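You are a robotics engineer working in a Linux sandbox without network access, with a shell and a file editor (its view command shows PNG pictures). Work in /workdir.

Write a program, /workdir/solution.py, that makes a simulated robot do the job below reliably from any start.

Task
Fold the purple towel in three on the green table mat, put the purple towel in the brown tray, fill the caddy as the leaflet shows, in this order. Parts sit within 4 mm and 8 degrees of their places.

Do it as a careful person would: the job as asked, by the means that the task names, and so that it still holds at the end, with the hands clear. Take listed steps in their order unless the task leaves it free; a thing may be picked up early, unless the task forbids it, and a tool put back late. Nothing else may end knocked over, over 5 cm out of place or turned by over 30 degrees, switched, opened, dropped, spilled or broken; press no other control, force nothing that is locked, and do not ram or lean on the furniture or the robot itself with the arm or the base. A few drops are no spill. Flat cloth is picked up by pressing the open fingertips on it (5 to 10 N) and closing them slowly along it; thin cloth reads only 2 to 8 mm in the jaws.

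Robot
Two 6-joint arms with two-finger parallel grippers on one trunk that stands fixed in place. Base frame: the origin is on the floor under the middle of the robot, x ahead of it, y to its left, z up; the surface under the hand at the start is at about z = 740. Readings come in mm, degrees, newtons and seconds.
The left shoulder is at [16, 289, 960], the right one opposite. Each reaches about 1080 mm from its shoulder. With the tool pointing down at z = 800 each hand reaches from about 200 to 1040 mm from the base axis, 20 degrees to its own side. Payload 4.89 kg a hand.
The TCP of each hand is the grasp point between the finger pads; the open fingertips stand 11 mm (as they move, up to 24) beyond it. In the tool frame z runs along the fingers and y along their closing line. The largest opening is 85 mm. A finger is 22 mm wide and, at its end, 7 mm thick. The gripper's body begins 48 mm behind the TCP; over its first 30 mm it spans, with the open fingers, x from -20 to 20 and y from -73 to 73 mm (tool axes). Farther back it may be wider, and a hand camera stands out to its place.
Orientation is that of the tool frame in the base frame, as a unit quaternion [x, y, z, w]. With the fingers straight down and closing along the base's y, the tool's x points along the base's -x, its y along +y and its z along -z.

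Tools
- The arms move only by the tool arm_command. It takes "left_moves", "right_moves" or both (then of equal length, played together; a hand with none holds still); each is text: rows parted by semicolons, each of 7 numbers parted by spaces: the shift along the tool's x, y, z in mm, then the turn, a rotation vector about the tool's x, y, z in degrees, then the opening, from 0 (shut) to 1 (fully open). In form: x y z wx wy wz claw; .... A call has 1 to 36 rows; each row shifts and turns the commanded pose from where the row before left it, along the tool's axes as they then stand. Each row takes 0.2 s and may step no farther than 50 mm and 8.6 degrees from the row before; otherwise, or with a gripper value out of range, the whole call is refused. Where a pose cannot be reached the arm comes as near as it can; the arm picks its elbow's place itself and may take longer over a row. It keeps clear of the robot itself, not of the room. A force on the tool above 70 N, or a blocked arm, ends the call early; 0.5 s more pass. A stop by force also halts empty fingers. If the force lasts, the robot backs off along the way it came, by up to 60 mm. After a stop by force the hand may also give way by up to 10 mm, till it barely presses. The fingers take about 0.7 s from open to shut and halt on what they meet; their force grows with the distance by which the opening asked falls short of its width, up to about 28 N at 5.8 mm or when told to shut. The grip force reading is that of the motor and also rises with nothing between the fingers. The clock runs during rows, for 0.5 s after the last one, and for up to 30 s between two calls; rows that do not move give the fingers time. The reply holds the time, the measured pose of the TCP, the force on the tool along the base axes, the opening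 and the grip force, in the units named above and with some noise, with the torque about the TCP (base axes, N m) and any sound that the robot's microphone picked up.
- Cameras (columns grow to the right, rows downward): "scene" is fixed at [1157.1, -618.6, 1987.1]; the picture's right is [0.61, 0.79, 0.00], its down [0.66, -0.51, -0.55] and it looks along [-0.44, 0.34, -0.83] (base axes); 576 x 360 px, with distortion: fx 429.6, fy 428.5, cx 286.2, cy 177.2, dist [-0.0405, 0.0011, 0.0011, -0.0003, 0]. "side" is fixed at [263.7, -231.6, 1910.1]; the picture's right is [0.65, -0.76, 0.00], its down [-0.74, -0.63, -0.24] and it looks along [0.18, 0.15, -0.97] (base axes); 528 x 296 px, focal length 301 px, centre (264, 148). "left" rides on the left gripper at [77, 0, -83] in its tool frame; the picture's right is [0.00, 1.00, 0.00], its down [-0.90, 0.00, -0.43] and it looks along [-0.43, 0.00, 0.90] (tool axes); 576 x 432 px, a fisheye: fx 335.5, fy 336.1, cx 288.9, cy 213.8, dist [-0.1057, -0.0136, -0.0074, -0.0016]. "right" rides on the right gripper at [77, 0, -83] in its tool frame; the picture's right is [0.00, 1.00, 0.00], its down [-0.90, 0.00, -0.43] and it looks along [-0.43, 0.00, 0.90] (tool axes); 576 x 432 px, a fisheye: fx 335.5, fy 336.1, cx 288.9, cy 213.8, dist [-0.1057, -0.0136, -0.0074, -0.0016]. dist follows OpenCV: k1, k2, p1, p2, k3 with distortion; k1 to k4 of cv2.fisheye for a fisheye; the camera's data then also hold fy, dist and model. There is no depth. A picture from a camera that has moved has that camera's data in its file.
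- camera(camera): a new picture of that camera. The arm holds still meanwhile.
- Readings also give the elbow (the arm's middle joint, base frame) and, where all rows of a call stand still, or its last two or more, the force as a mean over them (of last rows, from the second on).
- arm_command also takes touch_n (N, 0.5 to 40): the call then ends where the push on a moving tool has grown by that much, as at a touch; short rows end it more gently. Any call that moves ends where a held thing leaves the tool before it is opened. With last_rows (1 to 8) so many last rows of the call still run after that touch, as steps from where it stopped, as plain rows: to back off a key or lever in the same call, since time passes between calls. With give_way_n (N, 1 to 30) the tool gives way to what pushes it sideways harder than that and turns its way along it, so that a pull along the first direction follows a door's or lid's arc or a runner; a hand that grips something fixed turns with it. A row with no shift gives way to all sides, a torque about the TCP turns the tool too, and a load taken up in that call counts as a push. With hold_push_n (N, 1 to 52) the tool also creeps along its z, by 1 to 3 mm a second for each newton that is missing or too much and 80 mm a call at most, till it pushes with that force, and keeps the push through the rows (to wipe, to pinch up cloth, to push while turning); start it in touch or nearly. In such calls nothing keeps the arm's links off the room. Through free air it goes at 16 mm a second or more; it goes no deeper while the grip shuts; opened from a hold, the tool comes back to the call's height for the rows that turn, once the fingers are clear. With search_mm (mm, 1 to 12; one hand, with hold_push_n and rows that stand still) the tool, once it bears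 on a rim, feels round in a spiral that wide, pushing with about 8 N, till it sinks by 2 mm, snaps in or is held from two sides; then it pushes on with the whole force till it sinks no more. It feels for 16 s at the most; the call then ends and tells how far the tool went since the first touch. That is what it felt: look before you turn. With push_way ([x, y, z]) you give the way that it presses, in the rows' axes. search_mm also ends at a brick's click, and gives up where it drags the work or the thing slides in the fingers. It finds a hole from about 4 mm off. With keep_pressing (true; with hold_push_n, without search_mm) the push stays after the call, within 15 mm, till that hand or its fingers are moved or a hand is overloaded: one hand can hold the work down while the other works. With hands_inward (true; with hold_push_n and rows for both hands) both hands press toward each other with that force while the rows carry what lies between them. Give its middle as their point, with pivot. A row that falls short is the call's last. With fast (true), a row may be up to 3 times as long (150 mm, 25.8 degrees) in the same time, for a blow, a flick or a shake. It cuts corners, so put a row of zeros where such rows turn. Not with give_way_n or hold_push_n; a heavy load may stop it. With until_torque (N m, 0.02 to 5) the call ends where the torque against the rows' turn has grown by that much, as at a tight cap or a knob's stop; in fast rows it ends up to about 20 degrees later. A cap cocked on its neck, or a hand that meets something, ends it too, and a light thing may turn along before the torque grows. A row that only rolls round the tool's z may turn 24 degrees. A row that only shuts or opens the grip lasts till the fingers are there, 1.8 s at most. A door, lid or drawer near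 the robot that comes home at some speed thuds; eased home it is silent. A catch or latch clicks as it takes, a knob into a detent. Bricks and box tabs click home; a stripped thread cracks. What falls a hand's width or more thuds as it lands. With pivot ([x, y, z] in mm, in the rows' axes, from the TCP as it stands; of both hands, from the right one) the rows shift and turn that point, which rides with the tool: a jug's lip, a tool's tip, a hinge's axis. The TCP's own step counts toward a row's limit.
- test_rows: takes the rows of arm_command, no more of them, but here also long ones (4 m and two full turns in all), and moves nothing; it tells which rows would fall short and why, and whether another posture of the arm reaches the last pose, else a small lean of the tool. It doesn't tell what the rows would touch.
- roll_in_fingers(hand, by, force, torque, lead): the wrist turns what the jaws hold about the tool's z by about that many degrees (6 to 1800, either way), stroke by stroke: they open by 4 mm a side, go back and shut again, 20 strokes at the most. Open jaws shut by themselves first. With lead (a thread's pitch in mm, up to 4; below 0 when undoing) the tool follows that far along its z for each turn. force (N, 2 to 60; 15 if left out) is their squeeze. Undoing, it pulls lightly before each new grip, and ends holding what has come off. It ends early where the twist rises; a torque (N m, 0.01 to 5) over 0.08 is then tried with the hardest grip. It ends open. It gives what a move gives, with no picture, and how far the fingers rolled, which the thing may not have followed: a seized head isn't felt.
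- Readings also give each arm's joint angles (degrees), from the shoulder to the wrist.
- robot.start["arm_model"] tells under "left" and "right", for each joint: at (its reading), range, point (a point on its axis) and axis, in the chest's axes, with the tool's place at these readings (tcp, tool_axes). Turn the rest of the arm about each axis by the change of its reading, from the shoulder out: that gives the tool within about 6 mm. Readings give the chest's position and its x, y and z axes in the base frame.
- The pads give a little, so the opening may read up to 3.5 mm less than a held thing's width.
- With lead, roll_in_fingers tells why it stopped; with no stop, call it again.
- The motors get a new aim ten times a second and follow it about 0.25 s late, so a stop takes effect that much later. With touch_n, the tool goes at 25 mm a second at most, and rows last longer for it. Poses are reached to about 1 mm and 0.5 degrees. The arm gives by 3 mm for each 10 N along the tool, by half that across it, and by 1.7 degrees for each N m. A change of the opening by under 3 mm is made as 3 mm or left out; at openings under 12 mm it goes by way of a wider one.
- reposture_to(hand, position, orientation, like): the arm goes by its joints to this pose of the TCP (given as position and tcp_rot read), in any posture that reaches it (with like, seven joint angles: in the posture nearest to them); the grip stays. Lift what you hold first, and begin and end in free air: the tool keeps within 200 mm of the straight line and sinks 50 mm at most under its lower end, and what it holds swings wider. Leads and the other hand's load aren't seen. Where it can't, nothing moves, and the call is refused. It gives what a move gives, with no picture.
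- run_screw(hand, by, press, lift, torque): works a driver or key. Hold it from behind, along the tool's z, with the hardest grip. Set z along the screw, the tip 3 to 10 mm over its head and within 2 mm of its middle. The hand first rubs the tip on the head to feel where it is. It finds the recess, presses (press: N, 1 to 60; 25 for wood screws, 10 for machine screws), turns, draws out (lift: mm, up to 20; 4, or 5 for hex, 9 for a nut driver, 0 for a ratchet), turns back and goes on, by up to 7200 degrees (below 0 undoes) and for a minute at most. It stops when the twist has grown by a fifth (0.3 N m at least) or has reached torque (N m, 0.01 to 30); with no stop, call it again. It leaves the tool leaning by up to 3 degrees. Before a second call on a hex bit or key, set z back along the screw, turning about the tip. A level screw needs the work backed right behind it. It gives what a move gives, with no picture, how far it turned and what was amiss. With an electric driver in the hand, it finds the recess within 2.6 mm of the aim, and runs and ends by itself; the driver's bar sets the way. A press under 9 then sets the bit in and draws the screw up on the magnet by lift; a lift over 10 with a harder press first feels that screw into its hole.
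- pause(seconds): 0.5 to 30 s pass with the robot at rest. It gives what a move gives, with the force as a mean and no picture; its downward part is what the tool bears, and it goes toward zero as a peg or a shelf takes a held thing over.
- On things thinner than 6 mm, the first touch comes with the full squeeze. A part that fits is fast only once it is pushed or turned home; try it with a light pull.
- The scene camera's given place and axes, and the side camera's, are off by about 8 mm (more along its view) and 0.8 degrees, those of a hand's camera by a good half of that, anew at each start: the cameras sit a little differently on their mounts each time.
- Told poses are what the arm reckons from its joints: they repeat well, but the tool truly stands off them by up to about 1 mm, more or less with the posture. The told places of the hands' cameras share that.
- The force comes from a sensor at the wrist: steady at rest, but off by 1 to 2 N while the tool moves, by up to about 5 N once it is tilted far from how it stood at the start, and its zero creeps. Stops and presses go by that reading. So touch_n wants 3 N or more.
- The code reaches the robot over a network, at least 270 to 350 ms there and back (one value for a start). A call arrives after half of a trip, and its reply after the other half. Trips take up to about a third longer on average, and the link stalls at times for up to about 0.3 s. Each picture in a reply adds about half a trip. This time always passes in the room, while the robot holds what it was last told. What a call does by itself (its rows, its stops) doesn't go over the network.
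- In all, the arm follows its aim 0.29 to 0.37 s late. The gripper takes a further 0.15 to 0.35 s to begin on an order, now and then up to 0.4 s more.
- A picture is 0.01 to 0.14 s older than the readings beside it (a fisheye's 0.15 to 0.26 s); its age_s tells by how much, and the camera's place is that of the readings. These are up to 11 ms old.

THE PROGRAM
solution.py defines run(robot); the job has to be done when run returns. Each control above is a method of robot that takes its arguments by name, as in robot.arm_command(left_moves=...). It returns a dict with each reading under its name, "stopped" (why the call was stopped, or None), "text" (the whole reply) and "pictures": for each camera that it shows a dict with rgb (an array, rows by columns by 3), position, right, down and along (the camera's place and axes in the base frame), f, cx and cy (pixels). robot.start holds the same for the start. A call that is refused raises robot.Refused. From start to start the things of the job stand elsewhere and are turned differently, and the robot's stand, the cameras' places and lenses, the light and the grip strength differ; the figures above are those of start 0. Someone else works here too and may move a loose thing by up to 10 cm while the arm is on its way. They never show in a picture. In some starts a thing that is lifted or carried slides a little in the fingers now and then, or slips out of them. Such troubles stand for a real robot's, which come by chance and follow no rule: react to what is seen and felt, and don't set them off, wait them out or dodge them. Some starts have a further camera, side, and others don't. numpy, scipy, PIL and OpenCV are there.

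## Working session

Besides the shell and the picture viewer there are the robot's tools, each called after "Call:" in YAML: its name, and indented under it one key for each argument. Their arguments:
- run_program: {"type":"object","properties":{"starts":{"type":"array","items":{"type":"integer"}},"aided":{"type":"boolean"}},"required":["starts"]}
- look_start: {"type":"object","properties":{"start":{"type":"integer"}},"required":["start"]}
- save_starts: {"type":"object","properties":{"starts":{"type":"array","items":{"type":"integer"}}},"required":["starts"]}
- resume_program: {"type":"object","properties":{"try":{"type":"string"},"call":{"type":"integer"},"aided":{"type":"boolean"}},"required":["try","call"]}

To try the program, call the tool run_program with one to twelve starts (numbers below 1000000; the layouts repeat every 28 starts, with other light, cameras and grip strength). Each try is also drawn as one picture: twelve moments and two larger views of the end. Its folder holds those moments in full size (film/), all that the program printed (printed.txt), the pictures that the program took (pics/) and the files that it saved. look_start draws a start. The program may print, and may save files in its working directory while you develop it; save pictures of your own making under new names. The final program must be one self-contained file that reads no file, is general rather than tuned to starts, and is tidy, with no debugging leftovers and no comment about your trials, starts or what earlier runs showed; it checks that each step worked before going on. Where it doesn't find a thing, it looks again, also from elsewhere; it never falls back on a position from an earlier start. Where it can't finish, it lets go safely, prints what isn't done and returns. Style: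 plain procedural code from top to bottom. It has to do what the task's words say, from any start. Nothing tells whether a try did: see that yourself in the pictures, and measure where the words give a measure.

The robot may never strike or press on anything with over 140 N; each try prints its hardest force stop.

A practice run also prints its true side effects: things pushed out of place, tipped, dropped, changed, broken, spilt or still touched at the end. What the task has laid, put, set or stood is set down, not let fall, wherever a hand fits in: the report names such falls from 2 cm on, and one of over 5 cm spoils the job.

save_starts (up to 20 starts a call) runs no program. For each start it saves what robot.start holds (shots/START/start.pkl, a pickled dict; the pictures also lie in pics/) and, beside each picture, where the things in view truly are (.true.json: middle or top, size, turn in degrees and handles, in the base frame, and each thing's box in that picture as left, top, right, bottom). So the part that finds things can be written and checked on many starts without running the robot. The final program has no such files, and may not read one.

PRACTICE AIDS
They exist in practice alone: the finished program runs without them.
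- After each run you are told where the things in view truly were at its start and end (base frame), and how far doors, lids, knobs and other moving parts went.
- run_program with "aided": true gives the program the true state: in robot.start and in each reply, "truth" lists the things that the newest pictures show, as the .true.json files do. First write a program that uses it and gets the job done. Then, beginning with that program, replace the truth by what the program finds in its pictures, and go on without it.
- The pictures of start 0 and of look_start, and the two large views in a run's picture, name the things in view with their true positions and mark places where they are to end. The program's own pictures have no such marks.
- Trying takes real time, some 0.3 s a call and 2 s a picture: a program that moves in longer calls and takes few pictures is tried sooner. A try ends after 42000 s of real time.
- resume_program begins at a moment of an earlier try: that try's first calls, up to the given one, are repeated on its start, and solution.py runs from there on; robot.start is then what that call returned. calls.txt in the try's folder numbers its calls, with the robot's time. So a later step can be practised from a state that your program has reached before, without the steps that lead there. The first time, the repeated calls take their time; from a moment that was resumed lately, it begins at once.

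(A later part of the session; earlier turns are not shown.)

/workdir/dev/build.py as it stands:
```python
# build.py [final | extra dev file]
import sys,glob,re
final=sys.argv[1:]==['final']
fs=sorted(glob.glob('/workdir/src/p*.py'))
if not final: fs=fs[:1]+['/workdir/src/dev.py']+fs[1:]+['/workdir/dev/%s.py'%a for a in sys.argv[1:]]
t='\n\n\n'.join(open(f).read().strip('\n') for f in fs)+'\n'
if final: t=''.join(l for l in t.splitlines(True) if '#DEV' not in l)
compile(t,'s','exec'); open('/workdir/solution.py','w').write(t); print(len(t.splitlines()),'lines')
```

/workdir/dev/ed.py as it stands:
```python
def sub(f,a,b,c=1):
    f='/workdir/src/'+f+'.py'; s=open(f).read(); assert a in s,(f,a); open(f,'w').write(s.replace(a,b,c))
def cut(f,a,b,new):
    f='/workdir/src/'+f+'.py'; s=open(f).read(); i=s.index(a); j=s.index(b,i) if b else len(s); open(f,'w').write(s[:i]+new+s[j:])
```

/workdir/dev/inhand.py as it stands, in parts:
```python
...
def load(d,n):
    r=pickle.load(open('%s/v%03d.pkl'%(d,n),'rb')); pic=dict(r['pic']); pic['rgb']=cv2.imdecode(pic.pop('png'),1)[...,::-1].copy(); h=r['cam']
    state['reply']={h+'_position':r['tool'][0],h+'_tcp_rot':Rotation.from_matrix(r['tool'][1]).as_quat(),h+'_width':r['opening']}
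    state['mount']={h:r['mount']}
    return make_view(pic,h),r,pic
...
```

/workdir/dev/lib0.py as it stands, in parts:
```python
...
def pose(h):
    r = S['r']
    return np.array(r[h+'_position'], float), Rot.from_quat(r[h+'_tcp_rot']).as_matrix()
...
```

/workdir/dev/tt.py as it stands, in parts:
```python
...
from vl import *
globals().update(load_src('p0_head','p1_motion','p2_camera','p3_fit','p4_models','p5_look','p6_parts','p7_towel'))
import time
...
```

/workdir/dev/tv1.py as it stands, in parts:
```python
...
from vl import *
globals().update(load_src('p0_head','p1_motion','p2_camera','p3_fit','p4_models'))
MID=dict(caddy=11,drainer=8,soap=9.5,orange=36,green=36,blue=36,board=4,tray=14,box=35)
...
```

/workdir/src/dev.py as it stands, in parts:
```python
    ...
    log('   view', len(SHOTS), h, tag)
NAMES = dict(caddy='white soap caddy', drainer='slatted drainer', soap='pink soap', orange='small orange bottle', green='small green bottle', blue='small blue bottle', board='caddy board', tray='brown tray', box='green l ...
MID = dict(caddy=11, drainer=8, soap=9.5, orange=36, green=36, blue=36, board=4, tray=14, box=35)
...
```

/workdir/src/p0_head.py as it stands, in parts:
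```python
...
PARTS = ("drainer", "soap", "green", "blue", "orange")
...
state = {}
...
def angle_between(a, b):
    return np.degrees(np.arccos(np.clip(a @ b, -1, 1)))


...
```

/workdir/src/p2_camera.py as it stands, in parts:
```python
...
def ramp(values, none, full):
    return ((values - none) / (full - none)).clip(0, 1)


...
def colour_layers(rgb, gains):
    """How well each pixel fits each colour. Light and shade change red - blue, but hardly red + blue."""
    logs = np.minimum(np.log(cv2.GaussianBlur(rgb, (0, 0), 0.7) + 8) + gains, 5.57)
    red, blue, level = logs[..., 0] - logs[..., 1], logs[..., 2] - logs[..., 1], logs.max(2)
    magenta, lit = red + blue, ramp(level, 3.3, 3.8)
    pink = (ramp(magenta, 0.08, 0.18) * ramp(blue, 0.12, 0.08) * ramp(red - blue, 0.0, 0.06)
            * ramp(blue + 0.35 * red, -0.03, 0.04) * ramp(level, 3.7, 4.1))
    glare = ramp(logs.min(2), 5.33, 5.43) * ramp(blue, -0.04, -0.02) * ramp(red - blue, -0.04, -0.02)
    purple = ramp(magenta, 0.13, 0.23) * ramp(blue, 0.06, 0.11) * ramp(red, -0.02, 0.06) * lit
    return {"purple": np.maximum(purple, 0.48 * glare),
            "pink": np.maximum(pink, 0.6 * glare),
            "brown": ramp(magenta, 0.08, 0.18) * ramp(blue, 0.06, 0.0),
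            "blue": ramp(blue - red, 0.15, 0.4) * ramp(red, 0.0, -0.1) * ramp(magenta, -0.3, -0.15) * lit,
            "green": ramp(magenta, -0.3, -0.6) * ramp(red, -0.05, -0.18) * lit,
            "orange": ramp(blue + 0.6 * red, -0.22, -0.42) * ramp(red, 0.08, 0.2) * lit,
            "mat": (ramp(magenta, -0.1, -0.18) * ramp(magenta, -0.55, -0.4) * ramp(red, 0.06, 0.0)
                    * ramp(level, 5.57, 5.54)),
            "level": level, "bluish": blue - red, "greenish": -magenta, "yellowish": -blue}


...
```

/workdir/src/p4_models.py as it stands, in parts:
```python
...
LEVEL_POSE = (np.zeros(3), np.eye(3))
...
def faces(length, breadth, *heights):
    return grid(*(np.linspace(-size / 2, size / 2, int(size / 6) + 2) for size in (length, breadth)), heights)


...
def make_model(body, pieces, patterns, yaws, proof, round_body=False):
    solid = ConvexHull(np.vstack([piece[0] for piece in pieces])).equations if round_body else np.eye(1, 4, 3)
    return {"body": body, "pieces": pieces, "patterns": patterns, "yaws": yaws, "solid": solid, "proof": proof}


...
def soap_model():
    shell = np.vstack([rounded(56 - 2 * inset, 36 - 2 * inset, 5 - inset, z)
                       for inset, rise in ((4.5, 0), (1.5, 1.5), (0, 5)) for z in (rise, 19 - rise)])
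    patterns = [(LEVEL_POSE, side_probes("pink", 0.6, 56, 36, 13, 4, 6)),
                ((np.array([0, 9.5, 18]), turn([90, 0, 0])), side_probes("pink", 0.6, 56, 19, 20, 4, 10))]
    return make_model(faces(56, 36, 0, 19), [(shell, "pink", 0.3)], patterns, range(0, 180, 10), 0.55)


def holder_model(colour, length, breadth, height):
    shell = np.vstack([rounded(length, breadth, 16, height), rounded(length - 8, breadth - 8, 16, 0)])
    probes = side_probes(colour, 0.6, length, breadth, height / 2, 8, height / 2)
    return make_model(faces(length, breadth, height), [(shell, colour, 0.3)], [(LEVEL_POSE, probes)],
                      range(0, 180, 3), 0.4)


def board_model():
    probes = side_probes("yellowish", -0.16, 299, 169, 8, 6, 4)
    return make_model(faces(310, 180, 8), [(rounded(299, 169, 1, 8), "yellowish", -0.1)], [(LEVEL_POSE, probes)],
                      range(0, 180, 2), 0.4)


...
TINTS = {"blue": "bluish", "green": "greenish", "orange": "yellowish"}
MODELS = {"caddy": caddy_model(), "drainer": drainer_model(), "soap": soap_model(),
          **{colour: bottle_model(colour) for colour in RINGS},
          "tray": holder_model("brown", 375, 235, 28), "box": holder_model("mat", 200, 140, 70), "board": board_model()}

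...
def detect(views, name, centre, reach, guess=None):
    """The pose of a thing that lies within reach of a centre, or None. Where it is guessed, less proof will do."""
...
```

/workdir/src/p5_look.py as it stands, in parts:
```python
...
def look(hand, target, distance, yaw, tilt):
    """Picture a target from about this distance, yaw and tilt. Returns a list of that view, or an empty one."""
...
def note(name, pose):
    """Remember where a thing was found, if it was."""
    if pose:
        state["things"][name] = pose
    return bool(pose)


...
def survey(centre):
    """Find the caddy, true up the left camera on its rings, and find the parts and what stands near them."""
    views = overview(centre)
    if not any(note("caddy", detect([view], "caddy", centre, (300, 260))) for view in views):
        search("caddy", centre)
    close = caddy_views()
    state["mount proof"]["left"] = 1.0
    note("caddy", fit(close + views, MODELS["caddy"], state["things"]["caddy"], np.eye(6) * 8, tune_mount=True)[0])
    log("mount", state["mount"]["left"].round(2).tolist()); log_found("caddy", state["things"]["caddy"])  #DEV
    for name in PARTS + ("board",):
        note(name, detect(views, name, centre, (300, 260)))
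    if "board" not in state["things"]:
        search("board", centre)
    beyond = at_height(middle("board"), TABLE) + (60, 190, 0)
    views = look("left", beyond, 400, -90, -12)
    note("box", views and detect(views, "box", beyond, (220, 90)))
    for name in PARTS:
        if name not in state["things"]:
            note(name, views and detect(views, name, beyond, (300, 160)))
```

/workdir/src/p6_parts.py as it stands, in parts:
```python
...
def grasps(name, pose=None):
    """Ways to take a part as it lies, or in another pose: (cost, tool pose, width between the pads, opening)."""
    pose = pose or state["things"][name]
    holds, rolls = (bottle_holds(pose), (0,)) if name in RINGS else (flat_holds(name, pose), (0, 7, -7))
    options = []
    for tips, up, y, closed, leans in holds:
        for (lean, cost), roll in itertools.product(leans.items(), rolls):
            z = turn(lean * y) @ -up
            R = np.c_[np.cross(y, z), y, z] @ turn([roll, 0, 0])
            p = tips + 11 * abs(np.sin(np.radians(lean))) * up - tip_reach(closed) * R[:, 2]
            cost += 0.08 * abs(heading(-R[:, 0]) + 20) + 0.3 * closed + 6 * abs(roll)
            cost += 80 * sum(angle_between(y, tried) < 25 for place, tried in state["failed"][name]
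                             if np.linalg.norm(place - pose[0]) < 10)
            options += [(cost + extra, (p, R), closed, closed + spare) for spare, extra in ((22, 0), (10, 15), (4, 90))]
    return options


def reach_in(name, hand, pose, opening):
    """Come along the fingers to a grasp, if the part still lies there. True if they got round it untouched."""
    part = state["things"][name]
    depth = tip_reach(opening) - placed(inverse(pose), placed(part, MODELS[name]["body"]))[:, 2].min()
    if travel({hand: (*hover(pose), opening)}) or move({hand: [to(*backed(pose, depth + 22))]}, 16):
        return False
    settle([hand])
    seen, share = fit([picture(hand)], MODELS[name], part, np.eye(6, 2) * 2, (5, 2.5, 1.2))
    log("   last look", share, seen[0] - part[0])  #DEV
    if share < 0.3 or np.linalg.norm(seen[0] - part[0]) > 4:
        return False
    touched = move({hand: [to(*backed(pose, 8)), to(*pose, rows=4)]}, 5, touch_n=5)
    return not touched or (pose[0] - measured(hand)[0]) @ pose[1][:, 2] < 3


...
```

```bash
cd /workdir && python3 - <<'E'
import sys,pickle; sys.path.insert(0,'dev')
from ed import *
print(pickle.load(open('runs/071_start500022/v003.pkl','rb'))['truth']['brown tray'])
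sub('p4_models','''          "tray": holder_model("brown", 375, 235, 28), "box": holder_model("mat", 200, 140, 70), "board": board_model()}''',
'''          "tray": holder_model("brown", 375, 235, 28), "box": holder_model("sage", 194, 134, 70, 6)}''')
sub('p4_models','''"soap": soap_model(),
''','''"soap": soap_model(), "board": board_model(),
''')
sub('p4_models','def holder_model(colour, length, breadth, height):','def holder_model(colour, length, breadth, height, margin=0):')
sub('p4_models','''    return make_model(faces(length, breadth, height), [(shell, colour, 0.3)], [(LEVEL_POSE, probes)],''','''    return make_model(faces(length + margin, breadth + margin, height), [(shell, colour, 0.3)], [(LEVEL_POSE, probes)],''')
sub('p2_camera','''            "mat": (ramp(magenta, -0.1, -0.18) * ramp(magenta, -0.55, -0.4) * ramp(red, 0.06, 0.0)
                    * ramp(level, 5.57, 5.54)),''','''            "sage": (ramp(magenta, -0.08, -0.16) * ramp(magenta, -0.55, -0.4) * ramp(red, 0.08, 0.02)
                     * ramp(level, 5.57, 5.54)),''')
cut('p5_look','''    views = look("left", beyond, 400, -90, -12)''','''    for name in PARTS:
        if name not in''','''    for yaw in (-90, -30, 30):
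        views = look("left", beyond, 400, yaw, -12)
        if note("box", views and detect(views, "box", beyond, (220, 90))):
            break
''')
sub('p6_parts','''np.linalg.norm(seen[0] - part[0]) > 4:''','''np.linalg.norm(seen[0] - part[0]) > 4 + len(state["failed"][name]):''')
sub('p6_parts','''            cost += 80 * sum(angle_between(y, tried) < 25 for place, tried in state["failed"][name]
                             if np.linalg.norm(place - pose[0]) < 10)''','''            cost += 90 * sum(ramp(angle_between(y, tried), 30, 0) for place, tried in state["failed"][name]
                             if np.linalg.norm(place - pose[0]) < 10)''')
E
python3 /tmp/box.py 0.55 sage; time python3 dev/bench.py none all survey,close
```

```text
{'name': 'brown tray', 'centre': [459.0, -665.0, 754.0], 'size': [235.0, 375.0, 28.0], 'yaw': -104.0, 'tilt': 0, 'foot_top_z': [740.0, 768.0]}
42
1 0.83 3 | 12 0.81 3 | 13 0.74 1 | 14 0.87 3 | 19 0.86 1 | 2 0.82 2 | 23 0.86 3 | 24 0.54 1 | 25 0.86 3 | 5 0.88 4 | 6 0.67 3 | 8 0.81 2 | 0 0.81 1 | 10 0.81 3 | 15 0.82 2 | 16 0.75 2 | 18 0.71 2 | 21 0.79 3 | 3 0.92 3 | 4 0.81 2 | 7 0.84 2 | 9 0.87 2 | 17 0.89 3 | 26 0.92 2 | 27 0.90 3 | 500002 0.58 3 | 500004 0.78 3 | 500039 0.80 1 | 500075 0.84 3 | 500008 0.94 3 | 500012 0.71 4 | 500017 0.89 3 | 500020 0.63 3 | 1175 0.86 2 | 1347 0.75 0 | 1438 0.82 3 | 500019 0.88 3 | 500005 0.92 3 | 500022 0.75 4 | 500028 0.82 2 | 500031 0.86 3 | 500056 0.83 3 | none survey caddy 25 none [] bad []
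none survey drainer 25 none [] bad []
none survey soap 25 none [8, 23] bad []
none survey orange 25 none [] bad []
none survey green 25 none [] bad []
none survey blue 25 none [] bad []
none survey board 25 none [] bad []
none survey tray 25 none [] bad []
none survey box 25 none [] bad []
none close drainer 34 none [] bad []
none close soap 48 none [4] bad [(9, 3, -13)]
none close orange 25 none [] bad []
none close green 25 none [] bad []
none close blue 25 none [] bad []
real	1m19.309s
user	2m33.121s
sys	0m2.777s
```

```bash
cd /workdir && python3 dev/build.py final && awk 'length>120' solution.py; grep -n "DEV\|log(" solution.py | grep -v np.log; python3 -m pyflakes solution.py 2>&1 | head; cp -r src /tmp/src_bak_072
```

```text
1614 lines
python3.13: No module named pyflakes
```

Call:
run_program:
  starts: [2016,2045,2074,2103,2132,2161,2190,2219,2248,2277,2306,2335]

```text
start 2016: the program ran to its end; ended at 545 s after 256 calls; force stops 0; side effects: none; picture: runs/072_start2016/film.png
truly, at the start (base frame, mm): purple towel middle [505.0, -159.0, 743.0], its own corners [[349.0, -383.0, 744.0], [647.0, -386.0, 743.0], [655.0, 56.0, 745.0], [357.0, 59.0, 742.0]], 100% lying open; green table mat top [505.0, -160.0, 740.0], turned -90.0 degrees; tray top [493.0, -528.0, 745.0], turned -85.0 degrees; white soap caddy middle [592.0, 118.0, 759.0], turned -120.0 degrees; slatted drainer middle [369.0, 251.0, 756.0], turned -54.0 degrees; pink soap middle [360.0, 48.0, 754.0], turned -88.0 degrees; small orange bottle middle [457.0, 146.0, 784.0], turned 104.0 degrees; small green bottle middle [440.0, 59.0, 757.0], turned -4.0 degrees; small blue bottle middle [620.0, 241.0, 784.0], turned -75.0 degrees; green linen box middle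 [660.0, 370.0, 775.0], turned -90.0 degrees; caddy board middle [504.0, 189.0, 744.0], turned -89.0 degrees; leaflet middle [873.0, -9.0, 873.0], turned -97.0 degrees; brown tray middle [493.0, -528.0, 754.0], turned -85.0 degrees
truly, at the end (base frame, mm): purple towel middle [485.0, -529.0, 758.0], its own corners [[326.0, -476.0, 748.0], [621.0, -439.0, 766.0], [636.0, -567.0, 756.0], [345.0, -577.0, 752.0]], 33% lying open; green table mat top [505.0, -160.0, 740.0], turned -90.0 degrees; tray top [493.0, -528.0, 745.0], turned -85.0 degrees; white soap caddy middle [592.0, 118.0, 759.0], turned -120.0 degrees; slatted drainer middle [571.0, 130.0, 765.0], turned -121.0 degrees; pink soap middle [571.0, 131.0, 782.0], turned -121.0 degrees; small orange bottle middle [645.0, 140.0, 793.0], turned 163.0 degrees; small green bottle middle [621.0, 101.0, 793.0], turned -44.0 degrees; small blue bottle middle [599.0, 61.0, 793.0], turned -136.0 degrees; brown tray middle [493.0, -528.0, 754.0], turned -85.0 degrees; green linen box middle [660.0, 370.0, 775.0], turned -90.0 degrees; caddy board middle [504.0, 189.0, 744.0], turned -89.0 degrees
Done: the towel lies folded in the tray and the caddy is filled.

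start 2045: the program ran to its end; ended at 645 s after 287 calls; force stops 0; side effects: none; picture: runs/072_start2045/film.png
truly, at the start (base frame, mm): purple towel middle [605.0, -259.0, 743.0], its own corners [[449.0, -482.0, 746.0], [747.0, -486.0, 743.0], [755.0, -44.0, 745.0], [457.0, -41.0, 743.0]], 100% lying open; green table mat top [605.0, -260.0, 740.0], turned -90.0 degrees; tray top [612.0, -629.0, 745.0], turned -99.0 degrees; white soap caddy middle [697.0, 3.0, 759.0], turned -57.0 degrees; slatted drainer middle [459.0, 175.0, 756.0], turned 110.0 degrees; pink soap middle [519.0, 27.0, 757.0], turned 114.0 degrees; small orange bottle middle [527.0, -54.0, 781.0], turned -73.0 degrees; small green bottle middle [580.0, 4.0, 784.0], turned -53.0 degrees; small blue bottle middle [605.0, 146.0, 784.0], turned 93.0 degrees; caddy board middle [601.0, 91.0, 744.0], turned -89.0 degrees; brown tray middle [612.0, -629.0, 754.0], turned -99.0 degrees; green linen box middle [760.0, 270.0, 775.0], turned -90.0 degrees
truly, at the end (base frame, mm): purple towel middle [621.0, -619.0, 760.0], its own corners [[501.0, -510.0, 749.0], [770.0, -592.0, 748.0], [749.0, -680.0, 754.0], [468.0, -637.0, 756.0]], 30% lying open; green table mat top [605.0, -260.0, 740.0], turned -90.0 degrees; tray top [612.0, -629.0, 745.0], turned -99.0 degrees; white soap caddy middle [693.0, 17.0, 759.0], turned -57.0 degrees; slatted drainer middle [672.0, 3.0, 765.0], turned 123.0 degrees; pink soap middle [671.0, 3.0, 782.0], turned 124.0 degrees; small orange bottle middle [697.0, 73.0, 793.0], turned -85.0 degrees; small green bottle middle [721.0, 35.0, 793.0], turned -36.0 degrees; small blue bottle middle [745.0, -2.0, 793.0], turned 38.0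 degrees; brown tray middle [612.0, -629.0, 754.0], turned -99.0 degrees; green linen box middle [760.0, 270.0, 775.0], turned -90.0 degrees
Done: the towel lies folded in the tray and the caddy is filled.

start 2074: the program ran to its end; ended at 582 s after 268 calls; force stops 0; side effects: none; picture: runs/072_start2074/film.png
truly, at the start (base frame, mm): purple towel middle [605.0, -159.0, 743.0], its own corners [[449.0, -383.0, 744.0], [747.0, -386.0, 743.0], [755.0, 56.0, 745.0], [457.0, 59.0, 743.0]], 100% lying open; green table mat top [605.0, -160.0, 740.0], turned -90.0 degrees; tray top [602.0, -544.0, 745.0], turned -79.0 degrees; white soap caddy middle [710.0, 136.0, 759.0], turned 154.0 degrees; slatted drainer middle [444.0, 288.0, 754.0], turned -74.0 degrees; pink soap middle [517.0, 29.0, 755.0], turned -8.0 degrees; small orange bottle middle [491.0, 98.0, 784.0], turned 84.0 degrees; small green bottle middle [586.0, 100.0, 784.0], turned -100.0 degrees; small blue bottle middle [613.0, 267.0, 784.0], turned 24.0 degrees; caddy board middle [577.0, 182.0, 744.0], turned -90.0 degrees; green linen box middle [750.0, 372.0, 775.0], turned -89.0 degrees; brown tray middle [602.0, -544.0, 754.0], turned -79.0 degrees
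truly, at the end (base frame, mm): purple towel middle [606.0, -535.0, 760.0], its own corners [[447.0, -481.0, 768.0], [722.0, -450.0, 748.0], [756.0, -542.0, 758.0], [468.0, -601.0, 762.0]], 30% lying open; green table mat top [605.0, -160.0, 740.0], turned -90.0 degrees; tray top [602.0, -544.0, 745.0], turned -79.0 degrees; white soap caddy middle [710.0, 136.0, 759.0], turned 155.0 degrees; slatted drainer middle [721.0, 157.0, 765.0], turned -25.0 degrees; pink soap middle [720.0, 157.0, 782.0], turned -25.0 degrees; small orange bottle middle [737.0, 85.0, 793.0], turned 88.0 degrees; small green bottle middle [696.0, 104.0, 793.0], turned -108.0 degrees; small blue bottle middle [655.0, 124.0, 793.0], turned 15.0 degrees; brown tray middle [602.0, -544.0, 754.0], turned -79.0 degrees; green linen box middle [750.0, 372.0, 775.0], turned -89.0 degrees; caddy board middle [577.0, 182.0, 744.0], turned -90.0 degrees
Done: the towel lies folded in the tray and the caddy is filled.

start 2103: the program ran to its end; ended at 607 s after 270 calls; force stops 0; side effects: none; picture: runs/072_start2103/film.png
truly, at the start (base frame, mm): purple towel middle [505.0, -259.0, 743.0], its own corners [[349.0, -483.0, 744.0], [647.0, -486.0, 743.0], [655.0, -44.0, 745.0], [357.0, -41.0, 742.0]], 100% lying open; green table mat top [505.0, -260.0, 740.0], turned -90.0 degrees; tray top [499.0, -623.0, 745.0], turned -95.0 degrees; white soap caddy middle [624.0, 20.0, 759.0], turned 58.0 degrees; slatted drainer middle [353.0, 144.0, 756.0], turned -124.0 degrees; pink soap middle [358.0, -66.0, 754.0], turned -165.0 degrees; small orange bottle middle [481.0, 88.0, 784.0], turned -113.0 degrees; small green bottle middle [449.0, -72.0, 781.0], turned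 -1.0 degrees; small blue bottle middle [450.0, 147.0, 784.0], turned -90.0 degrees; caddy board middle [490.0, 85.0, 744.0], turned -90.0 degrees; brown tray middle [499.0, -623.0, 754.0], turned -95.0 degrees; green linen box middle [666.0, 261.0, 775.0], turned -90.0 degrees; leaflet middle [866.0, -126.0, 873.0], turned -93.0 degrees
truly, at the end (base frame, mm): purple towel middle [493.0, -626.0, 758.0], its own corners [[343.0, -567.0, 748.0], [632.0, -571.0, 785.0], [629.0, -695.0, 757.0], [343.0, -651.0, 753.0]], 31% lying open; green table mat top [505.0, -260.0, 740.0], turned -90.0 degrees; tray top [499.0, -623.0, 745.0], turned -95.0 degrees; white soap caddy middle [624.0, 20.0, 759.0], turned 58.0 degrees; slatted drainer middle [645.0, 7.0, 765.0], turned -122.0 degrees; pink soap middle [645.0, 7.0, 782.0], turned -122.0 degrees; small orange bottle middle [571.0, 1.0, 793.0], turned -54.0 degrees; small green bottle middle [595.0, 38.0, 793.0], turned 14.0 degrees; small blue bottle middle [618.0, 77.0, 793.0], turned -31.0 degrees; brown tray middle [499.0, -623.0, 754.0], turned -95.0 degrees; green linen box middle [666.0, 261.0, 775.0], turned -90.0 degrees
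Done: the towel lies folded in the tray and the caddy is filled.

start 2132: the program ran to its end; ended at 481 s after 237 calls; force stops 0; side effects: none; picture: runs/072_start2132/film.png
truly, at the start (base frame, mm): purple towel middle [455.0, -109.0, 743.0], its own corners [[299.0, -333.0, 744.0], [597.0, -336.0, 743.0], [605.0, 106.0, 745.0], [307.0, 109.0, 743.0]], 100% lying open; green table mat top [455.0, -110.0, 740.0], turned -90.0 degrees; tray top [467.0, -511.0, 745.0], turned -85.0 degrees; white soap caddy middle [556.0, 181.0, 759.0], turned 33.0 degrees; slatted drainer middle [390.0, 312.0, 756.0], turned -46.0 degrees; pink soap middle [311.0, 112.0, 756.0], turned -124.0 degrees; small orange bottle middle [401.0, 86.0, 781.0], turned -176.0 degrees; small green bottle middle [407.0, 228.0, 784.0], turned -164.0 degrees; small blue bottle middle [466.0, 313.0, 784.0], turned 79.0 degrees; brown tray middle [467.0, -511.0, 754.0], turned -85.0 degrees; green linen box middle [610.0, 420.0, 775.0], turned -90.0 degrees; caddy board middle [434.0, 234.0, 744.0], turned -88.0 degrees; leaflet middle [826.0, -36.0, 873.0], turned -97.0 degrees; teal t-shirt middle [790.0, -613.0, 770.0], its own corners (two of the hem, then the upper outer ends) [[736.0, -629.0, 741.0], [749.0, -566.0, 741.0], [772.0, -517.0, 741.0], [835.0, -630.0, 741.0]], the middle of its top edge [778.0, -562.0, 773.0], 21% lying open
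truly, at the end (base frame, mm): purple towel middle [461.0, -519.0, 759.0], its own corners [[302.0, -478.0, 763.0], [593.0, -441.0, 783.0], [606.0, -567.0, 756.0], [318.0, -565.0, 754.0]], 30% lying open; green table mat top [455.0, -110.0, 740.0], turned -90.0 degrees; tray top [467.0, -511.0, 745.0], turned -85.0 degrees; white soap caddy middle [555.0, 183.0, 759.0], turned 33.0 degrees; slatted drainer middle [568.0, 162.0, 765.0], turned 33.0 degrees; pink soap middle [568.0, 162.0, 782.0], turned -147.0 degrees; small orange bottle middle [499.0, 186.0, 793.0], turned -133.0 degrees; small green bottle middle [537.0, 211.0, 793.0], turned -163.0 degrees; small blue bottle middle [575.0, 236.0, 793.0], turned 113.0 degrees; brown tray middle [467.0, -511.0, 754.0], turned -85.0 degrees; green linen box middle [610.0, 420.0, 775.0], turned -90.0 degrees; caddy board middle [434.0, 234.0, 744.0], turned -88.0 degrees; banded pack of pillowcases middle [378.0, -886.0, 967.0], turned 179.0 degrees; banded pack of pillowcases middle [378.0, -886.0, 932.0], turned -178.0 degrees; banded pack of pillowcases middle [378.0, -886.0, 897.0], turned -178.0 degrees; teal t-shirt middle [790.0, -613.0, 770.0], its own corners (two of the hem, then the upper outer ends) [[736.0, -629.0, 741.0], [749.0, -566.0, 741.0], [772.0, -517.0, 741.0], [835.0, -630.0, 741.0]], the middle of its top edge [778.0, -562.0, 773.0], 21% lying open
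Done: the towel lies folded in the tray and the caddy is filled.

start 2161: the program ran to its end; ended at 907 s after 463 calls; force stops 0; side effects: none; picture: runs/072_start2161/film.png
truly, at the start (base frame, mm): purple towel middle [405.0, -209.0, 743.0], its own corners [[249.0, -433.0, 744.0], [547.0, -436.0, 743.0], [555.0, 6.0, 745.0], [257.0, 9.0, 743.0]], 100% lying open; green table mat top [405.0, -210.0, 740.0], turned -90.0 degrees; tray top [396.0, -591.0, 745.0], turned -82.0 degrees; white soap caddy middle [511.0, 142.0, 759.0], turned -90.0 degrees; slatted drainer middle [268.0, 227.0, 753.0], turned 175.0 degrees; pink soap middle [316.0, 119.0, 757.0], turned -14.0 degrees; small orange bottle middle [419.0, 33.0, 776.0], turned 156.0 degrees; small green bottle middle [338.0, 39.0, 776.0], turned 112.0 degrees; small blue bottle middle [342.0, 222.0, 784.0], turned 63.0 degrees; leaflet middle [745.0, -185.0, 873.0], turned -105.0 degrees; caddy board middle [419.0, 142.0, 744.0], turned -90.0 degrees; green linen box middle [560.0, 320.0, 775.0], turned -90.0 degrees; brown tray middle [396.0, -591.0, 754.0], turned -82.0 degrees
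truly, at the end (base frame, mm): purple towel middle [388.0, -600.0, 762.0], its own corners [[229.0, -559.0, 757.0], [523.0, -524.0, 778.0], [525.0, -648.0, 755.0], [245.0, -655.0, 752.0]], 28% lying open; green table mat top [405.0, -210.0, 740.0], turned -90.0 degrees; tray top [396.0, -591.0, 745.0], turned -82.0 degrees; white soap caddy middle [512.0, 142.0, 759.0], turned -90.0 degrees; slatted drainer middle [487.0, 142.0, 765.0], turned 89.0 degrees; pink soap middle [486.0, 142.0, 782.0], turned -90.0 degrees; small orange bottle middle [546.0, 187.0, 793.0], turned 96.0 degrees; small green bottle middle [546.0, 142.0, 793.0], turned 113.0 degrees; small blue bottle middle [546.0, 97.0, 793.0], turned 5.0 degrees; brown tray middle [396.0, -591.0, 754.0], turned -82.0 degrees; green linen box middle [560.0, 320.0, 775.0], turned -90.0 degrees; caddy board middle [419.0, 142.0, 744.0], turned -90.0 degrees; leaflet middle [745.0, -185.0, 873.0], turned -105.0 degrees
Done: the towel lies folded in the tray and the caddy is filled.

start 2190: the program ran to its end; ended at 523 s after 250 calls; force stops 0; side effects: none; picture: runs/072_start2190/film.png
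truly, at the start (base frame, mm): purple towel middle [605.0, -209.0, 743.0], its own corners [[449.0, -433.0, 744.0], [747.0, -436.0, 743.0], [755.0, 6.0, 745.0], [457.0, 9.0, 743.0]], 100% lying open; green table mat top [605.0, -210.0, 740.0], turned -90.0 degrees; tray top [602.0, -614.0, 745.0], turned -103.0 degrees; white soap caddy middle [715.0, 124.0, 759.0], turned 169.0 degrees; slatted drainer middle [529.0, 227.0, 756.0], turned -74.0 degrees; pink soap middle [511.0, 109.0, 757.0], turned 172.0 degrees; small orange bottle middle [596.0, 89.0, 784.0], turned -74.0 degrees; small green bottle middle [632.0, -19.0, 781.0], turned -116.0 degrees; small blue bottle middle [445.0, 50.0, 776.0], turned -146.0 degrees; caddy board middle [638.0, 141.0, 744.0], turned -91.0 degrees; green linen box middle [733.0, 324.0, 775.0], turned -88.0 degrees; brown tray middle [602.0, -614.0, 754.0], turned -103.0 degrees
truly, at the end (base frame, mm): purple towel middle [608.0, -608.0, 759.0], its own corners [[483.0, -498.0, 761.0], [763.0, -587.0, 748.0], [743.0, -681.0, 755.0], [454.0, -626.0, 758.0]], 32% lying open; green table mat top [605.0, -210.0, 740.0], turned -90.0 degrees; tray top [602.0, -614.0, 745.0], turned -103.0 degrees; white soap caddy middle [715.0, 123.0, 759.0], turned 169.0 degrees; slatted drainer middle [720.0, 147.0, 765.0], turned -11.0 degrees; pink soap middle [719.0, 147.0, 782.0], turned 169.0 degrees; small orange bottle middle [753.0, 82.0, 793.0], turned -69.0 degrees; small green bottle middle [708.0, 90.0, 793.0], turned -144.0 degrees; small blue bottle middle [665.0, 99.0, 793.0], turned -96.0 degrees; brown tray middle [602.0, -614.0, 754.0], turned -103.0 degrees; green linen box middle [733.0, 324.0, 775.0], turned -88.0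 degrees
Done: the towel lies folded in the tray and the caddy is filled.

start 2219: the program ran to its end; ended at 648 s after 291 calls; force stops 0; side effects: none; picture: runs/072_start2219/film.png
truly, at the start (base frame, mm): purple towel middle [555.0, -159.0, 743.0], its own corners [[399.0, -383.0, 744.0], [697.0, -386.0, 743.0], [705.0, 56.0, 745.0], [407.0, 59.0, 743.0]], 100% lying open; green table mat top [555.0, -160.0, 740.0], turned -90.0 degrees; tray top [545.0, -574.0, 745.0], turned -96.0 degrees; white soap caddy middle [688.0, 199.0, 759.0], turned 37.0 degrees; slatted drainer middle [395.0, 196.0, 756.0], turned -4.0 degrees; pink soap middle [422.0, 130.0, 757.0], turned 0.0 degrees; small orange bottle middle [439.0, 47.0, 781.0], turned -119.0 degrees; small green bottle middle [608.0, 26.0, 781.0], turned 111.0 degrees; small blue bottle middle [335.0, 267.0, 753.0], turned 88.0 degrees; caddy board middle [540.0, 185.0, 744.0], turned -90.0 degrees; green linen box middle [710.0, 370.0, 775.0], turned -90.0 degrees; brown tray middle [545.0, -574.0, 754.0], turned -96.0 degrees; leaflet middle [926.0, -66.0, 873.0], turned -97.0 degrees
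truly, at the end (base frame, mm): purple towel middle [547.0, -567.0, 761.0], its own corners [[393.0, -499.0, 749.0], [685.0, -504.0, 773.0], [677.0, -640.0, 755.0], [401.0, -597.0, 751.0]], 29% lying open; green table mat top [555.0, -160.0, 740.0], turned -90.0 degrees; tray top [545.0, -574.0, 745.0], turned -96.0 degrees; white soap caddy middle [688.0, 199.0, 759.0], turned 37.0 degrees; slatted drainer middle [702.0, 178.0, 765.0], turned 37.0 degrees; pink soap middle [703.0, 180.0, 782.0], turned 37.0 degrees; small orange bottle middle [632.0, 199.0, 793.0], turned -70.0 degrees; small green bottle middle [668.0, 226.0, 793.0], turned 101.0 degrees; small blue bottle middle [703.0, 253.0, 793.0], turned -90.0 degrees; brown tray middle [545.0, -574.0, 754.0], turned -96.0 degrees; green linen box middle [710.0, 370.0, 775.0], turned -90.0 degrees; caddy board middle [540.0, 185.0, 744.0], turned -90.0 degrees
Done: the towel lies folded in the tray and the caddy is filled.

start 2248: the program ran to its end; ended at 660 s after 296 calls; force stops 0; side effects: none; picture: runs/072_start2248/film.png
truly, at the start (base frame, mm): purple towel middle [554.0, -159.0, 746.0], its own corners [[405.0, -375.0, 771.0], [694.0, -387.0, 743.0], [703.0, 56.0, 744.0], [410.0, 51.0, 756.0]], 99% lying open; green table mat top [555.0, -160.0, 740.0], turned -90.0 degrees; tray top [565.0, -483.0, 745.0], turned -105.0 degrees; white soap caddy middle [658.0, 169.0, 759.0], turned -91.0 degrees; slatted drainer middle [403.0, 252.0, 753.0], turned -91.0 degrees; pink soap middle [451.0, 27.0, 749.0], turned -134.0 degrees; small orange bottle middle [575.0, 35.0, 758.0], turned -3.0 degrees; small green bottle middle [493.0, 131.0, 784.0], turned 1.0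 degrees; small blue bottle middle [504.0, 229.0, 784.0], turned -136.0 degrees; caddy board middle [557.0, 172.0, 744.0], turned -91.0 degrees; brown tray middle [565.0, -483.0, 754.0], turned -105.0 degrees; green linen box middle [688.0, 373.0, 775.0], turned -89.0 degrees; leaflet middle [916.0, -50.0, 873.0], turned -84.0 degrees
truly, at the end (base frame, mm): purple towel middle [560.0, -483.0, 759.0], its own corners [[419.0, -400.0, 749.0], [712.0, -444.0, 781.0], [682.0, -572.0, 756.0], [423.0, -494.0, 757.0]], 30% lying open; green table mat top [555.0, -160.0, 740.0], turned -90.0 degrees; white soap caddy middle [660.0, 169.0, 759.0], turned -91.0 degrees; slatted drainer middle [635.0, 170.0, 765.0], turned -91.0 degrees; pink soap middle [635.0, 170.0, 782.0], turned 90.0 degrees; small orange bottle middle [694.0, 214.0, 793.0], turned -96.0 degrees; small green bottle middle [694.0, 169.0, 793.0], turned 0.0 degrees; small blue bottle middle [693.0, 124.0, 793.0], turned 166.0 degrees; brown tray middle [565.0, -483.0, 754.0], turned -105.0 degrees; green linen box middle [688.0, 373.0, 775.0], turned -89.0 degrees; caddy board middle [557.0, 172.0, 744.0], turned -91.0 degrees
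Done: the towel lies folded in the tray and the caddy is filled.

start 2277: the program ran to its end; ended at 573 s after 250 calls; force stops 0; side effects: none; picture: runs/072_start2277/film.png
truly, at the start (base frame, mm): purple towel middle [505.0, -259.0, 743.0], its own corners [[349.0, -483.0, 744.0], [647.0, -486.0, 743.0], [655.0, -44.0, 745.0], [357.0, -41.0, 743.0]], 100% lying open; green table mat top [505.0, -260.0, 740.0], turned -90.0 degrees; tray top [506.0, -647.0, 745.0], turned -94.0 degrees; white soap caddy middle [623.0, 44.0, 759.0], turned -151.0 degrees; slatted drainer middle [337.0, 150.0, 755.0], turned -64.0 degrees; pink soap middle [361.0, -9.0, 756.0], turned -79.0 degrees; small orange bottle middle [485.0, 66.0, 784.0], turned 16.0 degrees; small green bottle middle [453.0, -68.0, 757.0], turned -16.0 degrees; small blue bottle middle [355.0, 56.0, 784.0], turned -67.0 degrees; caddy board middle [491.0, 78.0, 744.0], turned -94.0 degrees; brown tray middle [506.0, -647.0, 754.0], turned -94.0 degrees; green linen box middle [660.0, 270.0, 775.0], turned -90.0 degrees
truly, at the end (base frame, mm): purple towel middle [502.0, -647.0, 759.0], its own corners [[352.0, -570.0, 748.0], [647.0, -592.0, 780.0], [634.0, -723.0, 756.0], [365.0, -685.0, 755.0]], 31% lying open; green table mat top [505.0, -260.0, 740.0], turned -90.0 degrees; tray top [506.0, -647.0, 745.0], turned -94.0 degrees; white soap caddy middle [623.0, 44.0, 759.0], turned -151.0 degrees; slatted drainer middle [611.0, 66.0, 765.0], turned -150.0 degrees; pink soap middle [611.0, 66.0, 782.0], turned -151.0 degrees; small orange bottle middle [680.0, 36.0, 793.0], turned 45.0 degrees; small green bottle middle [640.0, 14.0, 793.0], turned -139.0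 degrees; small blue bottle middle [600.0, -8.0, 793.0], turned -38.0 degrees; brown tray middle [506.0, -647.0, 754.0], turned -94.0 degrees; green linen box middle [660.0, 270.0, 775.0], turned -90.0 degrees
Done: the towel lies folded in the tray and the caddy is filled.

start 2306: the program ran to its end; ended at 582 s after 275 calls; force stops 0; side effects: none; picture: runs/072_start2306/film.png
truly, at the start (base frame, mm): purple towel middle [555.0, -159.0, 743.0], its own corners [[399.0, -383.0, 744.0], [697.0, -386.0, 743.0], [705.0, 56.0, 745.0], [407.0, 59.0, 743.0]], 100% lying open; green table mat top [555.0, -160.0, 740.0], turned -90.0 degrees; tray top [579.0, -542.0, 745.0], turned -84.0 degrees; white soap caddy middle [674.0, 206.0, 759.0], turned -159.0 degrees; slatted drainer middle [386.0, 88.0, 753.0], turned -77.0 degrees; pink soap middle [534.0, 27.0, 755.0], turned 73.0 degrees; small orange bottle middle [461.0, 115.0, 761.0], turned 4.0 degrees; small green bottle middle [543.0, 100.0, 784.0], turned -172.0 degrees; small blue bottle middle [455.0, 315.0, 753.0], turned 0.0 degrees; caddy board middle [540.0, 185.0, 744.0], turned -90.0 degrees; green linen box middle [693.0, 376.0, 775.0], turned -90.0 degrees; brown tray middle [579.0, -542.0, 754.0], turned -84.0 degrees; leaflet middle [896.0, -44.0, 873.0], turned -92.0 degrees
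truly, at the end (base frame, mm): purple towel middle [579.0, -532.0, 760.0], its own corners [[417.0, -498.0, 748.0], [707.0, -444.0, 770.0], [715.0, -581.0, 755.0], [457.0, -588.0, 752.0]], 30% lying open; green table mat top [555.0, -160.0, 740.0], turned -90.0 degrees; tray top [579.0, -542.0, 745.0], turned -84.0 degrees; white soap caddy middle [674.0, 206.0, 759.0], turned -159.0 degrees; slatted drainer middle [665.0, 230.0, 765.0], turned -160.0 degrees; pink soap middle [666.0, 229.0, 782.0], turned 20.0 degrees; small orange bottle middle [729.0, 190.0, 793.0], turned 69.0 degrees; small green bottle middle [687.0, 174.0, 793.0], turned 178.0 degrees; small blue bottle middle [644.0, 158.0, 793.0], turned 47.0 degrees; brown tray middle [579.0, -542.0, 754.0], turned -84.0 degrees; green linen box middle [693.0, 376.0, 775.0], turned -90.0 degrees; caddy board middle [540.0, 185.0, 744.0], turned -90.0 degrees
Done: the towel lies folded in the tray and the caddy is filled.

start 2335: the program ran to its end; ended at 524 s after 258 calls; force stops 0; side effects: none; picture: runs/072_start2335/film.png
truly, at the start (base frame, mm): purple towel middle [555.0, -159.0, 743.0], its own corners [[399.0, -383.0, 744.0], [697.0, -386.0, 743.0], [705.0, 56.0, 745.0], [407.0, 59.0, 743.0]], 100% lying open; green table mat top [555.0, -160.0, 740.0], turned -90.0 degrees; tray top [551.0, -565.0, 745.0], turned -80.0 degrees; white soap caddy middle [674.0, 181.0, 759.0], turned 127.0 degrees; slatted drainer middle [380.0, 267.0, 753.0], turned 5.0 degrees; pink soap middle [446.0, 130.0, 757.0], turned -4.0 degrees; small orange bottle middle [538.0, 38.0, 781.0], turned -50.0 degrees; small green bottle middle [558.0, 134.0, 784.0], turned -10.0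 degrees; small blue bottle middle [500.0, 247.0, 784.0], turned -90.0 degrees; caddy board middle [540.0, 185.0, 744.0], turned -90.0 degrees; brown tray middle [551.0, -565.0, 754.0], turned -80.0 degrees; green linen box middle [714.0, 365.0, 775.0], turned -89.0 degrees; leaflet middle [896.0, -17.0, 873.0], turned -92.0 degrees; teal t-shirt middle [890.0, -663.0, 770.0], its own corners (two of the hem, then the upper outer ends) [[836.0, -679.0, 741.0], [849.0, -616.0, 741.0], [872.0, -567.0, 741.0], [935.0, -680.0, 741.0]], the middle of its top edge [878.0, -612.0, 773.0], 21% lying open
truly, at the end (base frame, mm): purple towel middle [549.0, -571.0, 761.0], its own corners [[389.0, -528.0, 750.0], [681.0, -489.0, 776.0], [686.0, -606.0, 752.0], [424.0, -630.0, 751.0]], 29% lying open; green table mat top [555.0, -160.0, 740.0], turned -90.0 degrees; tray top [551.0, -565.0, 745.0], turned -80.0 degrees; white soap caddy middle [674.0, 181.0, 759.0], turned 127.0 degrees; slatted drainer middle [694.0, 196.0, 765.0], turned -53.0 degrees; pink soap middle [693.0, 196.0, 782.0], turned -53.0 degrees; small orange bottle middle [675.0, 124.0, 793.0], turned -103.0 degrees; small green bottle middle [647.0, 160.0, 793.0], turned -3.0 degrees; small blue bottle middle [619.0, 196.0, 793.0], turned -115.0 degrees; brown tray middle [551.0, -565.0, 754.0], turned -80.0 degrees; green linen box middle [714.0, 365.0, 775.0], turned -89.0 degrees; caddy board middle [540.0, 185.0, 744.0], turned -90.0 degrees
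Done: the towel lies folded in the tray and the caddy is filled.
```

```bash
cd /workdir && ls runs/072_start2016/film runs/072_start2016; cat dev/shot.py | head -30; python3 -c "
import cv2;print(cv2.imread('runs/072_start2016/film.png').shape)"
```

```text
runs/072_start2016:
calls.txt
film
film.png
pics
printed.txt
solution.py

runs/072_start2016/film:
00_0s.png
01_27s.png
02_50s.png
03_80s.png
04_107s.png
05_139s.png
06_178s.png
07_225s.png
08_285s.png
09_374s.png
10_463s.png
11_545s.png
# shot.py out cols scale marker back rundirs... : the picture(s) taken `back` views before each log line with marker
import sys,pickle,cv2,numpy as np,re
out,cols,scale,marker,back=sys.argv[1],int(sys.argv[2]),float(sys.argv[3]),sys.argv[4],int(sys.argv[5])
ims=[]
for d in sys.argv[6:]:
    n=0
    for l in open(d+'/log.txt'):
        if l.startswith('   view'): n=int(l.split()[1])
        elif re.search(marker,l):
            try: im=cv2.imdecode(pickle.load(open('%s/v%03d.pkl'%(d,n-back),'rb'))['pic']['png'],1)
            except FileNotFoundError: continue
            im=cv2.resize(im,None,fx=scale,fy=scale,interpolation=cv2.INTER_AREA)
            cv2.putText(im,d.split('/')[-1]+' v%d'%(n-back),(2,12),0,0.4,(0,255,255),1); ims.append(im)
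h=max(i.shape[0] for i in ims);w=max(i.shape[1] for i in ims)
M=np.zeros(((len(ims)+cols-1)//cols*h,min(cols,len(ims))*w,3),np.uint8)
for k,i in enumerate(ims): M[k//cols*h:k//cols*h+i.shape[0],k%cols*w:k%cols*w+i.shape[1]]=i
cv2.imwrite(out,M)
(1000, 1280, 3)
```

View /workdir/runs/072_start2161/film.png

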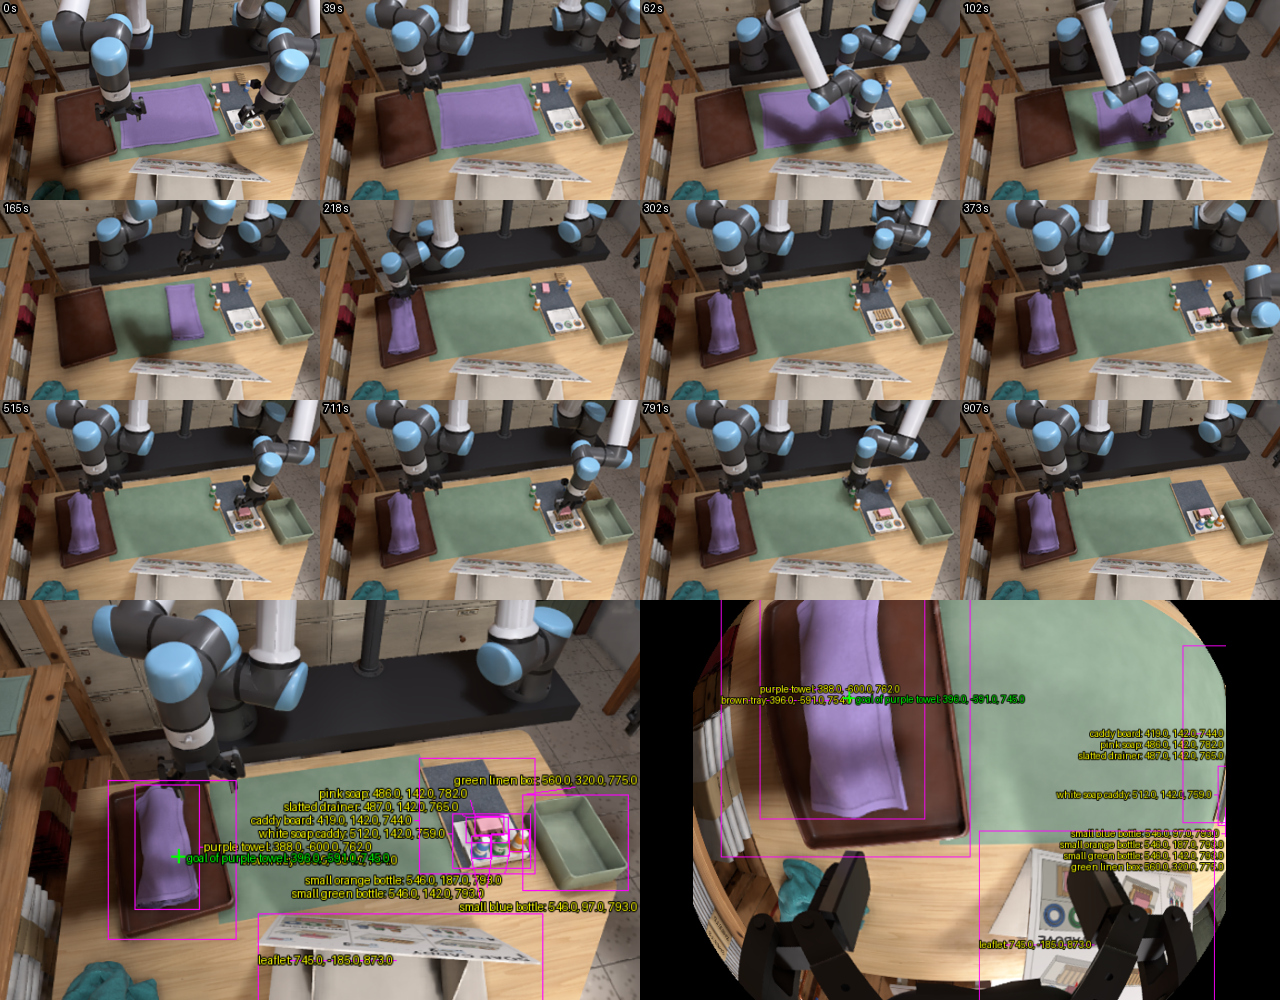

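```bash
cd /workdir && sed -n '150,215p' runs/072_start2161/calls.txt | cut -c1-110; python3 dev/build.py
```

```text
150 341.5 s arm_command
151 344.7 s arm_command
152 346.1 s pause
153 346.5 s camera
154 348.4 s arm_command
155 350.7 s arm_command
156 352.1 s pause
157 353.4 s arm_command
158 356.7 s arm_command
159 359.0 s arm_command
160 359.4 s camera
161 363.7 s arm_command
162 364.1 s camera
163 367.2 s arm_command
164 367.6 s camera
165 370.0 s arm_command
166 370.3 s camera
167 373.1 s arm_command
168 373.5 s camera
169 375.9 s arm_command
170 376.3 s camera
171 378.1 s arm_command
172 379.7 s arm_command
173 381.1 s pause
174 381.5 s camera
175 384.5 s arm_command
176 387.9 s arm_command
177 389.6 s arm_command
178 391.0 s pause
179 391.4 s camera
180 393.4 s arm_command
181 395.6 s arm_command
182 396.9 s pause
183 398.1 s arm_command
184 401.4 s arm_command
185 403.6 s arm_command
186 403.9 s camera
187 408.4 s arm_command
188 408.9 s camera
189 412.1 s arm_command
190 412.5 s camera
191 414.9 s arm_command
192 415.3 s camera
193 418.2 s arm_command
194 418.6 s camera
195 421.0 s arm_command
196 421.3 s camera
197 423.1 s arm_command
198 424.6 s arm_command
199 426.0 s pause
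200 426.4 s camera
201 429.5 s arm_command
202 433.1 s arm_command
203 434.9 s arm_command
204 436.2 s pause
205 436.6 s camera
206 438.8 s arm_command
207 440.9 s arm_command
208 442.2 s pause
209 443.4 s arm_command
210 446.6 s arm_command
211 448.9 s arm_command
212 449.2 s camera
213 453.7 s arm_command
214 454.0 s camera
215 457.1 s arm_command
1706 lines
```

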